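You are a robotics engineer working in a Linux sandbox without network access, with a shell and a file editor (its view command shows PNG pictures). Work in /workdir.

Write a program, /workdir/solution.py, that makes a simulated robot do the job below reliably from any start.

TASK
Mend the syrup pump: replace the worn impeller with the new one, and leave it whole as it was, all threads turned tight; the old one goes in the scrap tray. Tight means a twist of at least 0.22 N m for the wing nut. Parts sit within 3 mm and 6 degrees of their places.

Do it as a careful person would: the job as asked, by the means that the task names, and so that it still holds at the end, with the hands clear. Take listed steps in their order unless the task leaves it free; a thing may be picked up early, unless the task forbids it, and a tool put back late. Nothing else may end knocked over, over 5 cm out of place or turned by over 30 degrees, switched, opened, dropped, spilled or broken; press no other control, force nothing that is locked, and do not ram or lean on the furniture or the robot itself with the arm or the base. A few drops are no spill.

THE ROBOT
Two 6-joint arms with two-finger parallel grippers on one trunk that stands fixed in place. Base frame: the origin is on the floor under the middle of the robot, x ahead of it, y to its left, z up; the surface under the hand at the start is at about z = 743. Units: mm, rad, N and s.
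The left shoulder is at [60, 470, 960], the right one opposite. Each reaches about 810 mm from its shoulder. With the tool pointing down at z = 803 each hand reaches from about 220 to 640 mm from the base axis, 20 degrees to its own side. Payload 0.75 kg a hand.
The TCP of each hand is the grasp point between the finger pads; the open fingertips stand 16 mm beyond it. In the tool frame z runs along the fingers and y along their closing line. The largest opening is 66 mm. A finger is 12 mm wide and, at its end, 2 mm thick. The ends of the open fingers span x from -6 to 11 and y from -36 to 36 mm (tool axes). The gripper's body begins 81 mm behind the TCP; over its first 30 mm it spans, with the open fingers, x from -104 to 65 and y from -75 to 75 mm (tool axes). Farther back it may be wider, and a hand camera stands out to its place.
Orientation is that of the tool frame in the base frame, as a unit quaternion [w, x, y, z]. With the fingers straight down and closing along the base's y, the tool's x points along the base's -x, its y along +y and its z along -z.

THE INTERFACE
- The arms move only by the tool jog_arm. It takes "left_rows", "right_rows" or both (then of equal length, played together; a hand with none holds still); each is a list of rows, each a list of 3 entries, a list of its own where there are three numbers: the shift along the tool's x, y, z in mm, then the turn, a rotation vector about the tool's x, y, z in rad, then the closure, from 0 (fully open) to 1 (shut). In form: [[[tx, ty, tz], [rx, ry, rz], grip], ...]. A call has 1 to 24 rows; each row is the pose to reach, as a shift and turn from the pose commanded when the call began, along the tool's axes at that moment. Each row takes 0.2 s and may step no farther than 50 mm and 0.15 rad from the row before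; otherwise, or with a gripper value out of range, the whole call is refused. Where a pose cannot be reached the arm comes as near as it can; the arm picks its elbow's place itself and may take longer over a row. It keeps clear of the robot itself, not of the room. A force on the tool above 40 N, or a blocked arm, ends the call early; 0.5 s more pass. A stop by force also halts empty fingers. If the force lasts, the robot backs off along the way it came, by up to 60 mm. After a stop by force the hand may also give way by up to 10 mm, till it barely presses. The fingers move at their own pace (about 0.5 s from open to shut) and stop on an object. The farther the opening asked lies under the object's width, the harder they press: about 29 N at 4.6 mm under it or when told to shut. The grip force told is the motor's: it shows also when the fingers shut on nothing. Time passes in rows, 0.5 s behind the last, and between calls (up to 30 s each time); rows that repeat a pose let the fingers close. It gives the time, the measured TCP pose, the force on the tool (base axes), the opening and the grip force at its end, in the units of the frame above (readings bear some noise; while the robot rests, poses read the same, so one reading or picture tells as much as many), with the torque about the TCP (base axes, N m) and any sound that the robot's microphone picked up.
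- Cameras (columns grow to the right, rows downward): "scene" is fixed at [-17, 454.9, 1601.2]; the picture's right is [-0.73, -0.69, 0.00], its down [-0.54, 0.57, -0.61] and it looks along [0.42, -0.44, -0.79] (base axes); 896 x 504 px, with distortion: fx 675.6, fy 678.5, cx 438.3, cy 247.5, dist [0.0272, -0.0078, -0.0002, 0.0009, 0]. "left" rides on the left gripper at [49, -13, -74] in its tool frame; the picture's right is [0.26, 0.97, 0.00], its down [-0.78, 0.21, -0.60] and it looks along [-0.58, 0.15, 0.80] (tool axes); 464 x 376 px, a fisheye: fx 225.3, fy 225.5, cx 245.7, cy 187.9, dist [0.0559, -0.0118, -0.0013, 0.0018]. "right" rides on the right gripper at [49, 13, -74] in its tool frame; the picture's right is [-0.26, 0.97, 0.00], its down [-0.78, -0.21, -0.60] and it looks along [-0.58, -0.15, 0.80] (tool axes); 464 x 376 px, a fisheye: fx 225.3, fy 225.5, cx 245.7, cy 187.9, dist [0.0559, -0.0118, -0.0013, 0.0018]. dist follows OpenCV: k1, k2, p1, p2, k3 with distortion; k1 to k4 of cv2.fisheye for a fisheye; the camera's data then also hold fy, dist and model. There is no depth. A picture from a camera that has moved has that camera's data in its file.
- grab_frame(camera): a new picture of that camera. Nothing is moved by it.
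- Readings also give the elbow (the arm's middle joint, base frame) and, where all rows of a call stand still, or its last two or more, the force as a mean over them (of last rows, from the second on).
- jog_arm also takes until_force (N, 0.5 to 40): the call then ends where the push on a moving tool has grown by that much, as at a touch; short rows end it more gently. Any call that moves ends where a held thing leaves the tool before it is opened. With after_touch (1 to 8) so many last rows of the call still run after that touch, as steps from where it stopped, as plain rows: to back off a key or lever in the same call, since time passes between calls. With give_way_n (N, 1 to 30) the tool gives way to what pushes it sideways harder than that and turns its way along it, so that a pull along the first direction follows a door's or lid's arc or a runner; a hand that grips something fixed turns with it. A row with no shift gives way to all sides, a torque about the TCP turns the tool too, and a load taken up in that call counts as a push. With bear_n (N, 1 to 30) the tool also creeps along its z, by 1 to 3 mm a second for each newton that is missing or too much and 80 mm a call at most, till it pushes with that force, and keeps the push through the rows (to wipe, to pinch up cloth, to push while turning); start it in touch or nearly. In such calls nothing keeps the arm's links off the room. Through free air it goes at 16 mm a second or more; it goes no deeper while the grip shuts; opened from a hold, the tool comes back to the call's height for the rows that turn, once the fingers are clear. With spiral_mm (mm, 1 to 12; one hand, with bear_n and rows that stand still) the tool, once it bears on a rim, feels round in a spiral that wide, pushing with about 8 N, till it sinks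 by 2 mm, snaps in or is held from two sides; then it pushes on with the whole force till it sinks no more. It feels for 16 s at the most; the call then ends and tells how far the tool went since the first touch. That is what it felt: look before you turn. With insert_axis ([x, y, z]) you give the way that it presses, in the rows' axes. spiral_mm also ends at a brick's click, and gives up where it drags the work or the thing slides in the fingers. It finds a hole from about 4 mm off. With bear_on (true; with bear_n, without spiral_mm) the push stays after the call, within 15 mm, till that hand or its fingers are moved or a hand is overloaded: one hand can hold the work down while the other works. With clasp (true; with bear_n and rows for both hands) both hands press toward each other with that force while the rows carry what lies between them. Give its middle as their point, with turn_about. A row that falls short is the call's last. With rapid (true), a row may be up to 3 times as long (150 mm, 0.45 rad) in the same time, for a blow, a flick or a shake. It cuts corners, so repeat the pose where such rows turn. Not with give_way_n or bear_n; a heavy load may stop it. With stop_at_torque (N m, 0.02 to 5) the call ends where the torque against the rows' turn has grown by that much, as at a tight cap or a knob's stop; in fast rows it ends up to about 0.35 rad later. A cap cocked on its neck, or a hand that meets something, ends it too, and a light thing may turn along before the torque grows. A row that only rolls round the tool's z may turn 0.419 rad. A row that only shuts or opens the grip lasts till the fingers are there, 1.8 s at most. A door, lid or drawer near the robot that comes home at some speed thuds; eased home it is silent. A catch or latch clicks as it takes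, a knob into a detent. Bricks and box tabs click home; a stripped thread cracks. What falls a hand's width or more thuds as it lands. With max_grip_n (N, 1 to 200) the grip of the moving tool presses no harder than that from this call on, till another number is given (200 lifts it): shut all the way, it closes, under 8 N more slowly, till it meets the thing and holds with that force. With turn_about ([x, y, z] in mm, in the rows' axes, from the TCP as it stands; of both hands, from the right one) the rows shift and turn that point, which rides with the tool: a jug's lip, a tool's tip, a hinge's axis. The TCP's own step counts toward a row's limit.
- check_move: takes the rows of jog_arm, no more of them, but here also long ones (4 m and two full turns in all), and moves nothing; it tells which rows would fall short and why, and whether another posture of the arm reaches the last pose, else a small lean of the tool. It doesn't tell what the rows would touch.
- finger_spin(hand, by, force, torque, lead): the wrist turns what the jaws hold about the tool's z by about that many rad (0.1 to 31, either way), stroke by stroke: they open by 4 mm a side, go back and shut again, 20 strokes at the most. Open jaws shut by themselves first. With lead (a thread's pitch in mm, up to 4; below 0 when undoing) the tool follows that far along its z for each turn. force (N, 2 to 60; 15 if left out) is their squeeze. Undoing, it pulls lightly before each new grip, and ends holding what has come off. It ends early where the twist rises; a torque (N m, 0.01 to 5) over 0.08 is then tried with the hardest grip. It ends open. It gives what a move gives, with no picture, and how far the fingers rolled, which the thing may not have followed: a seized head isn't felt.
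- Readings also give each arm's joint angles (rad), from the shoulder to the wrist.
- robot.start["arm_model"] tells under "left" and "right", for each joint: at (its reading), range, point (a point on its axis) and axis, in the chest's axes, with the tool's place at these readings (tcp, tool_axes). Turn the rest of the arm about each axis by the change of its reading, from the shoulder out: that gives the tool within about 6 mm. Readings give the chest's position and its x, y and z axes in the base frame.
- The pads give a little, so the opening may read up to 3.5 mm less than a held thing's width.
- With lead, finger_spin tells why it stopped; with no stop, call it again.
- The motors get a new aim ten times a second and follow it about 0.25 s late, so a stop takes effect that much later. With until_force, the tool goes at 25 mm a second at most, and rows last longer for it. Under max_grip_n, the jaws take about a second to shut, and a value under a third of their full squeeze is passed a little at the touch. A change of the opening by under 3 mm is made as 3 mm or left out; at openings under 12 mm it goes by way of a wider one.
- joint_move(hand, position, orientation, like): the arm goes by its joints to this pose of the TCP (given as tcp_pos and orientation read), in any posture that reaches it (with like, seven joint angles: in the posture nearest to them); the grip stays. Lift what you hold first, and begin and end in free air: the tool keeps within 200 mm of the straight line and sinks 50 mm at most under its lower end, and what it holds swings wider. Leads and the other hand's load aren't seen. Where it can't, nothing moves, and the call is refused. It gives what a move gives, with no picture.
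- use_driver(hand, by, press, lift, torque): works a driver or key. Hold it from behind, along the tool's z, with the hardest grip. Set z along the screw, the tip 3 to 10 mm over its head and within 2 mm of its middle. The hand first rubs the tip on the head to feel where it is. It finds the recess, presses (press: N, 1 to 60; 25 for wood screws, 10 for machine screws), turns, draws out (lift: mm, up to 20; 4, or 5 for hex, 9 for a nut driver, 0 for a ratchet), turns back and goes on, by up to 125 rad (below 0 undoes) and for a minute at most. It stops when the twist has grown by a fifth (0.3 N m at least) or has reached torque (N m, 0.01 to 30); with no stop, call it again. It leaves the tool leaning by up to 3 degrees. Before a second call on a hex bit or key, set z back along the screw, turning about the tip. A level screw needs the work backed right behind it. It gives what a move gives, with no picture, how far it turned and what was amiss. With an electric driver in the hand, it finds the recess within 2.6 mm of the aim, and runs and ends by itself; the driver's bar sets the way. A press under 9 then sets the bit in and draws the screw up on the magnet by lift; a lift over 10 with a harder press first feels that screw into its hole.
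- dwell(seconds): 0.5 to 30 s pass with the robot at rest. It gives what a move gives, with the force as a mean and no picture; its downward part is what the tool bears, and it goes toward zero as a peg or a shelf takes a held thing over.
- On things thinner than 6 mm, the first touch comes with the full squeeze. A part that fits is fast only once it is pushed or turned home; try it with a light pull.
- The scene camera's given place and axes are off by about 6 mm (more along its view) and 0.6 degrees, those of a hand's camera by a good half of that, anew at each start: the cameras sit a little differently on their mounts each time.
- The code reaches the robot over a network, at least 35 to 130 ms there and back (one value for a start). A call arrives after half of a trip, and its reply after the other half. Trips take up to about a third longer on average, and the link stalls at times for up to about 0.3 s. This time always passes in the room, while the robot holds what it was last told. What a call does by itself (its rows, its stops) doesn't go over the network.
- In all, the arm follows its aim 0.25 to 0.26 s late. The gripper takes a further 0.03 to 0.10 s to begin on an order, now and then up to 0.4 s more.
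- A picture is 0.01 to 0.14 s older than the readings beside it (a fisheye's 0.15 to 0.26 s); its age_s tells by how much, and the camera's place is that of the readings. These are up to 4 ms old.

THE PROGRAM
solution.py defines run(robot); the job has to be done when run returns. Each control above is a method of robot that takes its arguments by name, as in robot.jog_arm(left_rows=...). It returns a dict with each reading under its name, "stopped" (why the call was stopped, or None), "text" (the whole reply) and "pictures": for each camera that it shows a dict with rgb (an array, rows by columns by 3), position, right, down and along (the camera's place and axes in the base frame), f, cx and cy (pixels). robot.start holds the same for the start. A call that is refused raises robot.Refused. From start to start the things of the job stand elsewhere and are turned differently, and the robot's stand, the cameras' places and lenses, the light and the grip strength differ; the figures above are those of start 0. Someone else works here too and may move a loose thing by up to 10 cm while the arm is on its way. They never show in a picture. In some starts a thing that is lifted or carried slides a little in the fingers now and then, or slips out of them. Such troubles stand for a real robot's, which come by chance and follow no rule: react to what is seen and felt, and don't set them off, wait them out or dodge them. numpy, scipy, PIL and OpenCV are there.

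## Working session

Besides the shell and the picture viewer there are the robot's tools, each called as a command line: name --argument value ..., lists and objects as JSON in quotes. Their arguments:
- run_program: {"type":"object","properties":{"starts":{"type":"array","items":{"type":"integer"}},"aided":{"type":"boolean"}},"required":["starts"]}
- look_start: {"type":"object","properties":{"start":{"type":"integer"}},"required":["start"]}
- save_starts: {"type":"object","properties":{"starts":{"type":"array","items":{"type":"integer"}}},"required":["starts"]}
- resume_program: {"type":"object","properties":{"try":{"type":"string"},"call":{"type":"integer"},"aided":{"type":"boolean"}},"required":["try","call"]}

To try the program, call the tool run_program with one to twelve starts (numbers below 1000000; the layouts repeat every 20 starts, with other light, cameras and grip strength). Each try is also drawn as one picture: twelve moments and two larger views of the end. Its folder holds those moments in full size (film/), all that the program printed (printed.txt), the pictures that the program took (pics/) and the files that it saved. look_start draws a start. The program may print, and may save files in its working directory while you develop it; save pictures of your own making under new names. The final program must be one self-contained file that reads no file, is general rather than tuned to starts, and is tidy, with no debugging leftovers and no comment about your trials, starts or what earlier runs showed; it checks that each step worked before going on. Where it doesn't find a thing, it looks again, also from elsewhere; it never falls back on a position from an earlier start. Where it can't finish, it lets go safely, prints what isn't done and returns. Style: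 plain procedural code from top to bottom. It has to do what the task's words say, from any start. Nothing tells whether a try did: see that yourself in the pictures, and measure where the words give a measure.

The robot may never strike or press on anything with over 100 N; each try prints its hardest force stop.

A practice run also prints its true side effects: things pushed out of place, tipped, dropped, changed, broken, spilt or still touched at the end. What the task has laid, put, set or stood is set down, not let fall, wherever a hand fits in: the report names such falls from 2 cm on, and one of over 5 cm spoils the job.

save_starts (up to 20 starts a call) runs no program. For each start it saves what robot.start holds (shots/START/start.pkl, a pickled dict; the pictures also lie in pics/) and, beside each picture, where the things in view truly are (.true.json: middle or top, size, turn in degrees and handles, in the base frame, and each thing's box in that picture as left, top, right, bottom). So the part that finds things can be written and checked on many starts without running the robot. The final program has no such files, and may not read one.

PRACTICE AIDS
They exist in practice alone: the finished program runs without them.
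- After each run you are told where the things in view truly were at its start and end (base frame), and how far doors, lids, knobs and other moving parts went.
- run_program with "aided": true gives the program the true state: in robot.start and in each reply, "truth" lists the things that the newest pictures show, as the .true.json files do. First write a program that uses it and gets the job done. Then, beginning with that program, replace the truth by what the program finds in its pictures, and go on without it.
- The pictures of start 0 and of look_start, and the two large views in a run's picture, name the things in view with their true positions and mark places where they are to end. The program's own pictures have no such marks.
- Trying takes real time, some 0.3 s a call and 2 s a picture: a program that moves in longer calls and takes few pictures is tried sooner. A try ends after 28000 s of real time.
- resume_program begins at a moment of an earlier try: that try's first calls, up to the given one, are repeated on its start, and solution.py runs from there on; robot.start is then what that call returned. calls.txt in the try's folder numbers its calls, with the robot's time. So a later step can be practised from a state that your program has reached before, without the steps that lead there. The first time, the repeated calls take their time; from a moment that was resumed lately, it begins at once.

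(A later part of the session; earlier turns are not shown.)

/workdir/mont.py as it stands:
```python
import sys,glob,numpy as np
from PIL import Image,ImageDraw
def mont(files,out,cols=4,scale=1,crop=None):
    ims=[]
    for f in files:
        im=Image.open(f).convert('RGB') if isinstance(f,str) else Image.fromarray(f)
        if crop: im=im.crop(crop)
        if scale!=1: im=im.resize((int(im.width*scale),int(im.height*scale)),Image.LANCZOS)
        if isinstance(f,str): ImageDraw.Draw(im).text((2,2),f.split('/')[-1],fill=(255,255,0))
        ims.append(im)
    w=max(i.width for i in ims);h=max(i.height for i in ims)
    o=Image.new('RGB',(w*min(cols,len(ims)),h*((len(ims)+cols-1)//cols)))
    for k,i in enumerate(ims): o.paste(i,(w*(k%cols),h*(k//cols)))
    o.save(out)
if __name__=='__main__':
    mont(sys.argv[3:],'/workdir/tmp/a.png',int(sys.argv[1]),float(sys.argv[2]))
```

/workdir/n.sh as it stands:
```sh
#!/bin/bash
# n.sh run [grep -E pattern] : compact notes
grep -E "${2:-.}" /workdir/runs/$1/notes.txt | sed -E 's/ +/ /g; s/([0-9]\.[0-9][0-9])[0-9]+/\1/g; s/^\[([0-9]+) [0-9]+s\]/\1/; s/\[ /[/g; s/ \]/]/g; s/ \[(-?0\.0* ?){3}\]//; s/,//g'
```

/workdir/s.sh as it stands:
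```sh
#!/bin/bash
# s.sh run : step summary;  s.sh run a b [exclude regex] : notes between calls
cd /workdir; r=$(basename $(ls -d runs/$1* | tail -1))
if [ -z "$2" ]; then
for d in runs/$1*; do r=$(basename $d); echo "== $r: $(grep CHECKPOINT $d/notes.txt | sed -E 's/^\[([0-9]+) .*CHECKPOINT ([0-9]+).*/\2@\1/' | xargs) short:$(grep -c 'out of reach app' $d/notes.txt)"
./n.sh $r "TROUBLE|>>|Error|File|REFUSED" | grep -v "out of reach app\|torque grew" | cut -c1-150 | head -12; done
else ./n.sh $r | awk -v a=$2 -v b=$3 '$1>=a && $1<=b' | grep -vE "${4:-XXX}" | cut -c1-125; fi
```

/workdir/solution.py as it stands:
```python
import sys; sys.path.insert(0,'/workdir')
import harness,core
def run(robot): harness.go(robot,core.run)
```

run_program --starts '[41,39]'

```text
start 41: the program ran to its end; ended at 1377 s after 866 calls; force stops 0; side effects: none; picture: runs/027_start41/film.png
truly, at the start (base frame, mm): syrup pump middle [300.0, -205.0, 794.0], turned -98.0 degrees; new impeller middle [380.0, -456.0, 770.0], turned 33.0 degrees; pump cover middle [267.0, -201.0, 847.0], turned -98.0 degrees; wing nut middle [311.0, -207.0, 851.0], turned -125.0 degrees; wing nut middle [233.0, -146.0, 850.0], turned -98.0 degrees; wing nut middle [220.0, -244.0, 851.0], turned 121.0 degrees; scrap tray top [393.0, 133.0, 745.0], turned -118.0 degrees; scrap tray middle [393.0, 133.0, 754.0], turned -118.0 degrees; spares board middle [347.0, -439.0, 745.0], turned -97.0 degrees; drip insert middle [284.0, 371.0, 754.0], turned -84.0 degrees
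truly, at the end (base frame, mm): syrup pump middle [298.0, -206.0, 794.0], turned -97.0 degrees; pump cover middle [266.0, -201.0, 847.0], turned -97.0 degrees; wing nut middle [309.0, -207.0, 850.0], turned 168.0 degrees; wing nut middle [219.0, -246.0, 850.0], turned -154.0 degrees; worn impeller middle [396.0, 140.0, 766.0], turned -86.0 degrees; scrap tray top [393.0, 133.0, 745.0], turned -118.0 degrees; spares board middle [347.0, -439.0, 745.0], turned -97.0 degrees; drip insert middle [284.0, 371.0, 754.0], turned -84.0 degrees

start 39: the program ran to its end; ended at 1161 s after 733 calls; force stops 0; side effects: none; picture: runs/027_start39/film.png
truly, at the start (base frame, mm): syrup pump middle [334.0, 26.0, 795.0], turned -38.0 degrees; new impeller middle [409.0, -337.0, 771.0], turned -160.0 degrees; pump cover middle [314.0, 0.0, 848.0], turned -38.0 degrees; wing nut middle [340.0, 34.0, 851.0], turned -38.0 degrees; wing nut middle [250.0, -3.0, 852.0], turned 178.0 degrees; wing nut middle [327.0, -63.0, 852.0], turned 53.0 degrees; scrap tray top [313.0, 322.0, 747.0], turned -77.0 degrees; scrap tray middle [313.0, 322.0, 756.0], turned -77.0 degrees; pump leaflet middle [671.0, 13.0, 878.0], turned -96.0 degrees; deli cup middle [595.0, 307.0, 778.0], turned 6.0 degrees; spares board middle [347.0, -368.0, 746.0], turned -92.0 degrees; drip insert middle [189.0, 499.0, 755.0], turned -76.0 degrees
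truly, at the end (base frame, mm): syrup pump middle [334.0, 26.0, 795.0], turned -38.0 degrees; pump cover middle [314.0, -1.0, 848.0], turned -38.0 degrees; wing nut middle [340.0, 34.0, 851.0], turned 50.0 degrees; wing nut middle [250.0, -3.0, 851.0], turned -177.0 degrees; wing nut middle [327.0, -63.0, 851.0], turned -16.0 degrees; worn impeller middle [315.0, 327.0, 767.0], turned -4.0 degrees; scrap tray top [313.0, 322.0, 747.0], turned -77.0 degrees; spares board middle [347.0, -368.0, 746.0], turned -92.0 degrees; scrap tray middle [313.0, 322.0, 756.0], turned -77.0 degrees; red job ticket holder middle [601.0, 509.0, 744.0], turned 5.0 degrees
```

```bash
cd /workdir; ./s.sh 027; python q.py 027
```

```text
== 027_start39: 0@0 1@19 2@40 3@57 4@136 5@212 6@275 7@312 8@315 9@321 10@365 11@399 12@417 13@461 14@545 15@646 16@730 99@732 short:0
== 027_start41: 0@0 1@20 2@40 3@50 4@136 5@233 6@316 7@357 8@360 9@438 10@470 11@510 12@529 13@561 14@653 15@757 16@863 99@865 short:0
027_start39 sight 0.53@36 0.58@15~0.59; anchor 0.52@225 0.53@544~0.61; nut 0.50@732 0.55@61~0.66; held 0.51@664 0.53@658~0.63; see 0.55@552 0.58@468~0.62; seat 0.63@461 0.64@315~0.64
  seat z [-0.146, 8.039, 1.365, 0.073] tray [0.96] true [(482, [0.1, 0.0, 15.4], 'T'), (567, [0.0, 0.1, 15.4], 'T'), (666, [-1.0, -0.1, 16.5], 'T')] finds [57]
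  tight [(541, 0.46, -0.641), (642, 0.47, 1.044), (726, 0.45, 0.06)] slid [] pump slid []
027_start41 sight 0.54@30 0.56@34~0.61; anchor 0.47@202 0.51@173~0.60; nut 0.53@235 0.56@865~0.64; held 0.44@773 0.49@343~0.61; see 0.58@563 0.59@565~0.72; seat 0.61@529 0.63@561~0.64
  seat z [-0.098, 10.456, 0.542, 0.334] tray [0.917] true [(574, [-0.2, -0.0, 15.9], 'T'), (673, [1.1, -0.0, 16.9], 'T'), (776, [-0.5, -0.1, 16.7], 'T')] finds [50]
  tight [(649, 0.52, 0.613), (753, 0.52, -0.771), (859, 0.47, 0.526)] slid [] pump slid []
```

```bash
cd /workdir; nproc; ls runs | tail -4; cat > endpic.py <<'E'
"""last hand pictures of runs"""
import sys,glob,cv2,numpy as np
from mont import mont
ims=[]
for d in sorted(x for p in sys.argv[1:] for x in glob.glob('/workdir/runs/%s*'%p)):
    f=sorted(glob.glob(d+'/pics/*.png'))[-1]; im=cv2.imread(f)[0:300,70:420,::-1].copy(); cv2.putText(im,d.split('/')[-1],(3,14),0,.5,(255,255,0),1); ims.append(im)
mont(ims,'/workdir/tmp/a.png',min(len(ims),4))
E
ls runs/027_start39/pics | wc -l; ls runs/027_start39/pics | tail -2; python endpic.py 026 027
```

```text
2
025_start26
026_start37
027_start39
027_start41
232
791_right.json
791_right.png
```

View /workdir/tmp/a.png

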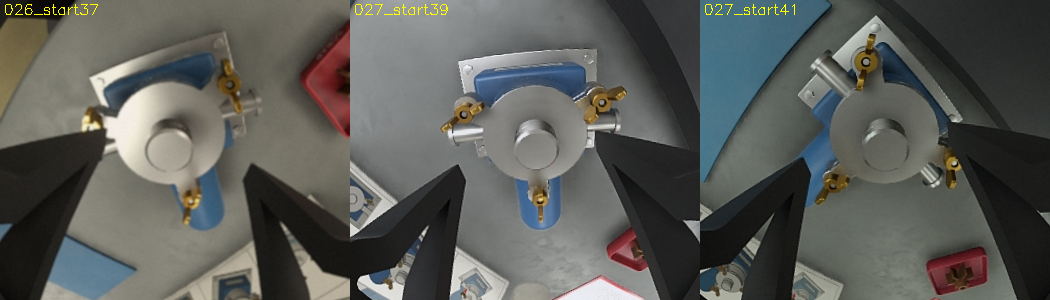

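```bash
cd /workdir && ls && cat build.py && wc -l src/*.py
```

```text
__pycache__
build.py
core.py
dbg.py
dev_solution.py
edit.py
endpic.py
fit0.py
fit1.py
fit2.py
fit3.py
fit4.py
fit5.py
geo.py
gm.py
harness.py
kin.py
leads.py
lint.py
mont.py
n.sh
pics
plot.py
pm.py
q.py
refine.py
rs.sh
runs
s.sh
servo.py
shots
solution.py
src
start0
summ.py
t1.py
t2.py
t3.py
t4.py
t5.py
t6.py
t7.py
t8.py
tmp
truth.py
zoom.py
import glob,sys,re
fs=sorted(glob.glob('/workdir/src/*.py'))
src=''.join(open(f).read() for f in fs)
open('/workdir/core.py','w').write(src.rstrip()+'\n')
if 'final' in sys.argv:
    src=''.join(open(f).read() for f in fs if 'z_debug' not in f)
    src=re.sub(r'^ *(note|show|checkpoint)\(.*\n','',src,flags=re.M)
    src=src.replace('def work(job, first=0)','def work(job)').replace('list(enumerate(steps))[first:]','enumerate(steps)')
    compile(src,'s','exec'); open('/workdir/solution.py','w').write(src.rstrip()+'\n')
  120 src/a_geometry.py
   84 src/b_shapes.py
  178 src/c_vision.py
  278 src/d_motion.py
  196 src/e_calibrate.py
  308 src/f_work.py
  167 src/g_nuts.py
  231 src/h_job.py
   10 src/z_debug.py
 1572 total
```

```bash
cd /workdir && cat src/a_geometry.py src/b_shapes.py src/c_vision.py
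```

```text
"""Mend the syrup pump: swap the worn impeller for the new one and close it tight.

Every part is found by fitting its outline to the hand cameras' pictures. The pump
doubles as the target on which each arm's joint offsets are calibrated.
Poses are 4x4 matrices; units are mm, rad, N and N m.
"""
from types import SimpleNamespace

import cv2
import numpy as np
from scipy.optimize import least_squares
from scipy.spatial import ConvexHull
from scipy.spatial.transform import Rotation

SIDE = {"left": 1, "right": -1}
JOINTS = [0, 1, 3, 4, 5, 6]
UP = np.array([0.0, 0.0, 1.0])
TIGHT = 0.45
WING_ROOM = 45
GIVE = np.array([0, 1 / 180e3, 1 / 250e3, 0, 1 / 100e3, 0])
CELL = 3
CELLS = np.moveaxis(np.mgrid[180:660:CELL, -900:900:CELL], 0, 2).astype(float)


class Failed(Exception):
    """A step could not be completed."""


class Stopped(Failed):
    """The robot ended a move early."""


# ---------------------------------------------------------------- geometry

def shift(x=0.0, y=0.0, z=0.0):
    pose = np.eye(4)
    pose[:3, 3] = x, y, z
    return pose


def turn(x=0.0, y=0.0, z=0.0):
    pose = np.eye(4)
    pose[:3, :3] = cv2.Rodrigues(np.array([x, y, z], float))[0]
    return pose


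def to_pose(six):
    return shift(*six[:3]) @ turn(*six[3:6])


def to_poses(sixes):
    poses = np.tile(np.eye(4), (len(sixes), 1, 1))
    poses[:, :3, 3], poses[:, :3, :3] = sixes[:, :3], Rotation.from_rotvec(sixes[:, 3:]).as_matrix()
    return poses


def to_six(pose):
    return np.r_[pose[:3, 3], Rotation.from_matrix(pose[:3, :3]).as_rotvec()]


def sized(pose, scale):
    return pose @ np.diag([scale, scale, scale, 1.0])


def standing(place):
    return shift(*place[:3]) @ turn(z=place[3])


def rigid(pose):
    return sized(pose, 1 / norm(pose[:3, 0]))


def inv(pose):
    return np.linalg.inv(pose)


def apply(pose, points):
    return np.asarray(points, float) @ pose[:3, :3].T + pose[:3, 3]


def norm(vectors):
    return np.linalg.norm(vectors, axis=-1)


def unit(vectors):
    return vectors / np.maximum(norm(vectors), 1e-9)[..., None]


def wrap(angle, period=2 * np.pi):
    return (angle + period / 2) % period - period / 2


def yaw_of(pose):
    return np.arctan2(pose[1, 0] - pose[0, 1], pose[0, 0] + pose[1, 1])


def tilt_of(pose):
    return np.arccos(np.clip(pose[2, 2], -1, 1))


def grid(*axes):
    return np.stack(np.meshgrid(*axes, indexing="ij"), -1).reshape(-1, len(axes))


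def project(view, points):
    """Pixels of points that are given in the camera's frame."""
    radius = np.maximum(norm(points[..., :2]), 1e-9)
    angle = np.minimum(np.arctan2(radius, points[..., 2]), 1.6 if view.fisheye else 0.9)
    t = angle if view.fisheye else np.tan(angle)
    gain = t * np.polyval(view.lens, t * t) / radius
    return points[..., :2] * gain[..., None] * view.focal + view.centre


def sample(image, pixels, outside=0.0):
    """Values of an image at a two-dimensional array of pixels."""
    pixels = pixels.astype(np.float32)
    return np.concatenate([cv2.remap(image, pixels[k:k + 30000], None, cv2.INTER_LINEAR, borderValue=outside)
                           for k in range(0, len(pixels), 30000)])


# ---------------------------------------------------------------- shapes of the parts

def lathe(profile, sides=24):
    """Corner points of a body turned about z from (radius, z) pairs."""
    a = np.arange(sides) * 2 * np.pi / sides
    return np.vstack([np.c_[r * np.cos(a), r * np.sin(a), np.full(sides, z)] for r, z in profile])


def drum(radius, bottom, top, sides=24):
    return lathe([(radius, bottom), (radius, top)], sides)


def edge_samples(a, b, normals, step):
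    count = max(1, round(norm(b - a) / step))
    return [np.r_[a + (b - a) * (k + 0.5) / count, unit(b - a), normals] for k in range(count)]


def make_shape(solids, rims=(), step=3.0):
    """A shape from convex solids and the rims of its holes.

    Each edge sample holds a point, its tangent and the normals of the two faces.
    """
    planes, edges = [], []
    for points in solids:
        hull = ConvexHull(points)
        planes.append(np.unique(hull.equations.round(5) + 0.0, axis=0))
        for i, neighbours in enumerate(hull.neighbors):
            for k, j in enumerate(neighbours):
                normals = hull.equations[[i, j], :3]
                if j > i and normals[0] @ normals[1] < 0.9999:
                    edges += edge_samples(*points[np.delete(hull.simplices[i], k)], normals.ravel(), step)
    edges = np.array(edges)
    beside = edges[:, :3] + 0.3 * unit(edges[:, 6:9] + edges[:, 9:])
    for faces in planes:
        depth = edges[:, :3] @ faces[:, :3].T + faces[:, 3]
        flush = (depth.max(1) < 0.02) & ((depth > -0.02).sum(1) < 2)
        keep = ~flush & ((beside @ faces[:, :3].T + faces[:, 3]).max(1) > 0)
        edges, beside = edges[keep], beside[keep]
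    holes = [e for rim in rims for a, b in zip(rim, np.roll(rim, 1, 0))
             for e in edge_samples(a, b, np.r_[UP, -UP], step)]
    return SimpleNamespace(solids=solids, planes=planes, edges=np.vstack([edges, *holes]))


def at_studs(*solids):
    return [apply(stud, points) for stud in STUDS for points in solids]


def rounded_box(x, y, bottom, top, r):
    cut = 0.29 * r
    insets = [(0, r, r), (r, 0, r), (r, r, 0), (cut, cut, r), (cut, r, cut), (r, cut, cut)]
    return np.vstack([grid([a - x, x - a], [b - y, y - b], [bottom + c, top - c]) for a, b, c in insets])


# The pump's frame lies on its axis at the cover's top face, with x toward the motor.
# A loose part's frame lies on its axis at its foot. All share one measured scale.
TABLE_Z = -104.0
STUDS = [turn(z=k * 2 * np.pi / 3) @ shift(60) for k in range(3)]
COVER_SEAT = shift(z=-8)
GEARBOX = rounded_box(50, 55, -98, -48, 5)
MOTOR = apply(shift(z=-73) @ turn(y=np.pi / 2), lathe([(30, 50), (30, 151), (25, 163)], 40))
BODY = [GEARBOX, MOTOR, grid([-65, 65], [-80, 80], [-104, -99]), drum(44, -48, -8, 72),
        *[apply(shift(z=-29) @ turn(x=np.pi / 2), drum(*port))
          for port in ((9.5, -76, 76), (12.5, 76, 80), (12.5, -80, -76))],
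        *at_studs(drum(11, -18, -8), grid([-20, 0], [-9, 9], [-18, -8]))]
LID = [drum(44, 0, 8, 72), lathe([(17, 8), (17, 30), (15, 32)], 36),
       *at_studs(drum(11, 0, 8), grid([-20, 0], [-9, 9], [0, 8]))]
OPEN_PUMP = make_shape(BODY + at_studs(drum(3, -8, 8, 12)), [lathe([(r, -8)], 72) for r in (30.9, 36, 39)])
RIM = make_shape([apply(turn(z=k * np.pi / 6), grid([31, 40], [-9, 9], [-48, -8])) for k in range(12)], step=50)
SHUT_PUMP = make_shape(BODY + [apply(COVER_SEAT, s) for s in LID], [lathe([(15, 24)], 36)])
COVER = make_shape(LID, [lathe([(15, 32)], 36), *at_studs(lathe([(3.4, 8)], 12))], 2.5)
VANE = [grid([5, 27.5], [-2, 2], [0, 27.4]), drum(2.5, 0, 27.4, 10) + [27.5, 0, 0]]
IMPELLER = make_shape([drum(10.5, 0, 44.5), *[apply(turn(z=k * np.pi / 3), s) for k in range(6) for s in VANE]],
                      [apply(turn(z=np.pi / 6), lathe([(5.8, 44.5)], 6))], 2.0)
WING = np.array([(x, y, z) for y in (-1.75, 1.75) for x, z in
                 [(5, 1.5), (12, 3.1), (19, 12.6), (18, 19.7), (16.1, 21.2), (9.4, 21.5), (5, 10)]])
NUT = make_shape([lathe([(7.3, 0), (7.3, 9.6), (6.7, 10.6)]), WING, WING * [-1, 1, 1]],
                 [lathe([(3.1, 10.6)], 16)], 1.2)
JAW = np.array([(8, 0, 15.5), (-1.7, 0, 15.4), (8, 1.75, 15.5), (-1.7, 1.75, 15.4), (-20.6, 5.2, -36.5),
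                (18.3, 5.2, -36.5), (18.3, 24.5, -36.5), (-20.6, 24.5, -36.5)])
KNUCKLE = apply(shift(17, 0, -56) @ turn(x=-np.pi / 2), drum(11, 6, 30, 12))
FINGER = make_shape([JAW], step=1.5)
FINGER_BULK = make_shape([JAW, np.vstack([JAW[4:], KNUCKLE, grid([-25, 25], [9, 30], [-85])])], step=50)


# ---------------------------------------------------------------- reading pictures

def make_view(picture, cast=None):
    """A picture with its lens, its gradients and how gold, brown, blue and red each pixel is."""
    fisheye = picture.get("model") == "fisheye"
    dist = list(picture.get("dist", [0.0] * 5))
    u, _, v = np.linalg.svd(np.c_[picture["right"], picture["down"], picture["along"]])
    camera = shift(*picture["position"])
    camera[:3, :3] = u @ v
    rgb = picture["rgb"].astype(np.float32)
    lab = cv2.GaussianBlur(cv2.cvtColor(rgb / 255, cv2.COLOR_RGB2Lab), (0, 0), 0.7)
    dx, dy = cv2.Sobel(lab, -1, 1, 0) / 8, cv2.Sobel(lab, -1, 0, 1) / 8
    level = np.log(cv2.GaussianBlur(rgb, (0, 0), 0.6) + 12)
    if cast is None:
        chroma = (level - level[..., 1:2])[lab[..., 0] > np.median(lab[..., 0])]
        cast = np.median(chroma[np.ptp(chroma, axis=1) < 0.4], axis=0)
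    r, g, b = np.moveaxis(level - cast, 2, 0)
    return SimpleNamespace(
        rgb=rgb, camera=camera, fisheye=fisheye, cast=cast, dx=dx, dy=dy, light=lab[..., 0], blockers=[],
        lens=[*(dist[3::-1] if fisheye else [dist[4], dist[1], dist[0]]), 1.0],
        focal=np.array([picture["f"], picture.get("fy", picture["f"])]),
        centre=np.array([picture["cx"], picture["cy"]]),
        grain=max(0.9, 2.2 * float(np.median(norm(dx)))),
        gold=ramp(g - b, 0.15, 0.4) * ramp(r - g, -0.12, 0.0) * ramp(g - b - 0.7 * (r - g), -0.05, 0.1),
        brown=ramp(r - b, 0.25, 0.45),
        blue=ramp(b - r, 0.2, 0.45),
        red=ramp(r - g, 0.35, 0.6) * ramp(0.7 * (r - g) - (g - b), -0.05, 0.1))


def ramp(values, low, high):
    return np.clip((values - low) / (high - low), 0, 1)


def hidden(view, points, bodies):
    """Which points lie outside the picture or behind one of the (shape, pose) bodies."""
    pixels = project(view, apply(inv(view.camera), points))
    lost = (pixels < 2).any(1) | (pixels > np.array(view.light.shape[::-1]) - 3).any(1)
    if view.fisheye:
        lost |= norm(pixels - view.centre) > 1.1 * view.focal[0]
    for shape, pose in [*bodies, *view.blockers]:
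        eye = apply(inv(pose), view.camera[:3, 3])
        sight = (apply(inv(pose), points) - eye).astype(np.float32)
        for faces in shape.planes:
            rest = np.flatnonzero(~lost)
            rate = sight[rest] @ faces[:, :3].T.astype(np.float32) + 1e-6
            cut = -(faces[:, :3] @ eye + faces[:, 3] + 0.15).astype(np.float32) / rate
            enter = np.where(rate < 0, cut, 0).max(1, initial=0)
            lost[rest] = enter < np.where(rate > 0, cut, 1).min(1, initial=1)
    return lost


def clearance(free):
    """For each cell of a map, the distance to the nearest that isn't free."""
    return CELL * cv2.distanceTransform(np.pad(free, 1).astype(np.uint8), cv2.DIST_L2, 5)[1:-1, 1:-1]


def bare(view):
    """How surely each pixel shows a bare stretch of table or board."""
    level = np.log(cv2.GaussianBlur(view.rgb, (0, 0), 1.2) + 20)
    contrast = cv2.morphologyEx(level, cv2.MORPH_GRADIENT, np.ones((4, 4), np.uint8)).max(2)
    return (1 - ramp(contrast, 0.08, 0.16)) * (1 - view.red) * (1 - view.gold)


def outline(view, shape, pose, others=()):
    """The edge samples of a shape that show in the view."""
    edges = shape.edges
    sight = apply(inv(pose), view.camera[:3, 3]) - edges[:, :3]
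    first, second = (edges[:, 6:9] * sight).sum(1) > 0, (edges[:, 9:] * sight).sum(1) > 0
    sharp = (edges[:, 6:9] * edges[:, 9:]).sum(1) < 0.5
    edges = edges[(first != second) | (first & sharp)]
    return edges[~hidden(view, apply(pose, edges[:, :3]), [(shape, pose), *others])]


def nearest_edges(view, edges, pose, reach):
    """For each sample: the normal in the picture, the best edge along it and whether there is one."""
    local = inv(view.camera) @ pose
    pixels = project(view, apply(local, edges[:, :3]))
    along = unit(project(view, apply(local, edges[:, :3] + 0.1 * edges[:, 3:6])) - pixels)
    normal = along[:, ::-1] * [-1, 1]
    steps = np.arange(-reach - 0.5, reach + 0.6, 0.5)
    line = pixels[:, None] + normal[:, None] * steps[:, None]
    dx, dy = sample(view.dx, line), sample(view.dy, line)
    across = cv2.blur(norm(dx * normal[:, None, :1] + dy * normal[:, None, 1:]), (3, 1))
    askew = norm(dx * along[:, None, :1] + dy * along[:, None, 1:])[:, 1:-1]
    before, here, after = across[:, :-2], across[:, 1:-1], across[:, 2:]
    peak = (here > before) & (here >= after) & (here > view.grain) & (askew < 0.6 * here)
    merit = peak * np.sqrt(here) * np.exp(-(steps[1:-1] / reach) ** 2)
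    offset = steps[1:-1] + 0.25 * (after - before) / np.maximum(2 * here - before - after, 1e-6)
    best = offset[np.arange(len(edges)), merit.argmax(1)]
    return normal, pixels + normal * best[:, None], merit.max(1) > 0


def fit_outline(view, sights, spread, reaches, start=None, noise=1.2):
    """Fit parameters, zero give or take spread, so that outlines lie on the picture's edges.

    sights holds (edge samples, function from parameters to their pose) pairs.
    Gives the parameters, the share of samples that lie on an edge, and their information.
    """
    spread = np.asarray(spread, float)
    x = np.zeros(len(spread)) if start is None else np.array(start, float)
    sights = [(edges, pose_at) for edges, pose_at in sights if len(edges)]
    if sum(len(edges) for edges, _ in sights) < 12:
        return x, 0.0, np.zeros((len(x), len(x)))
    to_camera = inv(view.camera)

    def pixels(y):
        return np.vstack([project(view, apply(to_camera @ pose_at(y), e[:, :3])) for e, pose_at in sights])

    for reach in reaches:
        matches = [nearest_edges(view, edges, pose_at(x), reach) for edges, pose_at in sights]
        normal, goal, found = (np.concatenate(column) for column in zip(*matches))
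        now = pixels(x)
        miss = ((now - goal) * normal).sum(1)
        slope = np.stack([((pixels(x + d) - now) * normal).sum(1) for d in np.diag(spread / 100)], 1) * 100
        step = np.zeros(len(x))
        for _ in range(4):
            weight = found / (1 + ((miss + slope @ step) * 3 / reach) ** 2) ** 2 / noise ** 2
            info = slope.T @ (slope * weight[:, None])
            step = -np.linalg.solve(info + np.eye(len(x)), slope.T @ (weight * miss) + x / spread)
        x = x + step * spread
    share = np.mean(found * np.exp(-((miss + slope @ step) / 0.9) ** 2))
    return x, share, info / np.outer(spread, spread)


def fit_shape(view, shape, pose, spread, reaches=(4, 3, 2, 2), others=(), tries=1):
    """Refine a shape's pose from a few starts. Gives the pose, the share on edges and the information."""
    random = np.random.default_rng(0)
    sights = [(outline(view, shape, pose, others), lambda x: pose @ to_pose(x))]
    starts = [random.normal(0, 0.8, 6) * spread * (k > 0) for k in range(tries)]
    x = max((fit_outline(view, sights, spread, reaches, s) for s in starts), key=lambda fit: fit[1])[0]
    sights = [(outline(view, shape, pose @ to_pose(x), others), sights[0][1])]
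    x, share, info = fit_outline(view, sights, spread, (2, 2, 1.5), x)
    return pose @ to_pose(x), share, info


def pump_merit(view, places, scale=1.0):
    """How well the picture's colours match the shut pump at each (x, y, z, yaw) place."""
    cos, sin = np.cos(places[:, 3:]), np.sin(places[:, 3:])

    def colour(image, points):
        x, y, z = np.asarray(points, float).T * scale
        world = places[:, None, :3] + np.stack([cos * x - sin * y, sin * x + cos * y, 0 * cos + z], -1)
        return sample(image, project(view, apply(inv(view.camera), world))).mean(1)

    size = 8 * view.focal[0] / norm(view.camera[:3, 3] - places[:, :3].mean(0))
    gold = np.sqrt(cv2.GaussianBlur(view.gold, (0, 0), size))
    blue = cv2.GaussianBlur(view.blue, (0, 0), size / 2)
    nuts = np.array([colour(gold, [apply(stud, [0, 0, 11])]) for stud in STUDS])
    disc = lathe([(34, 0)], 9)
    return (nuts.mean(0) + nuts.min(0) - colour(gold, disc) - colour(blue, disc)
            + 0.5 * colour(blue, grid([95, 120, 145], [-15, 15], [-65]))
            - 0.3 * colour(blue, [(130, -62, -73), (130, 62, -73), (205, 0, -73)]))


def edge_merit(view, edges, poses, blur):
    """How well the picture's edges match these edge samples at each pose."""
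    if not len(edges):
        return np.zeros(len(poses))
    edges = edges[::len(edges) // 90 + 1].astype(np.float32)
    local = (inv(view.camera) @ poses).astype(np.float32).transpose(0, 2, 1)
    points = edges[:, :3] @ local[:, :3, :3] + local[:, 3:, :3]
    pixels = project(view, points)
    along = unit(project(view, points + edges[:, 3:6] @ local[:, :3, :3]) - pixels)
    xx, yy, xy = ((a * b).sum(2) for a, b in ((view.dx, view.dx), (view.dy, view.dy), (view.dx, view.dy)))
    field = np.dstack([yy - xx, -2 * xy]) / (xx + yy + 3 * view.grain ** 2)[..., None]
    seen = sample(cv2.GaussianBlur(field, (0, 0), blur), pixels)
    u, v = along[..., 0], along[..., 1]
    return (seen[..., 0] * (u * u - v * v) + seen[..., 1] * 2 * u * v).mean(1)


def search_shape(view, shape, poses, spread, others=()):
    """Fit a shape, starting from the likeliest of many poses. Gives the pose and the share on edges."""
    merit = edge_merit(view, outline(view, shape, poses[len(poses) // 2], others), poses, 1.3)
    fits = [fit_shape(view, shape, poses[k], spread, others=others, tries=2)
            for k in np.argsort(-merit)[[0, 1, 3, 6, 10]]]
    return max(fits, key=lambda fit: fit[1])[:2]
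```

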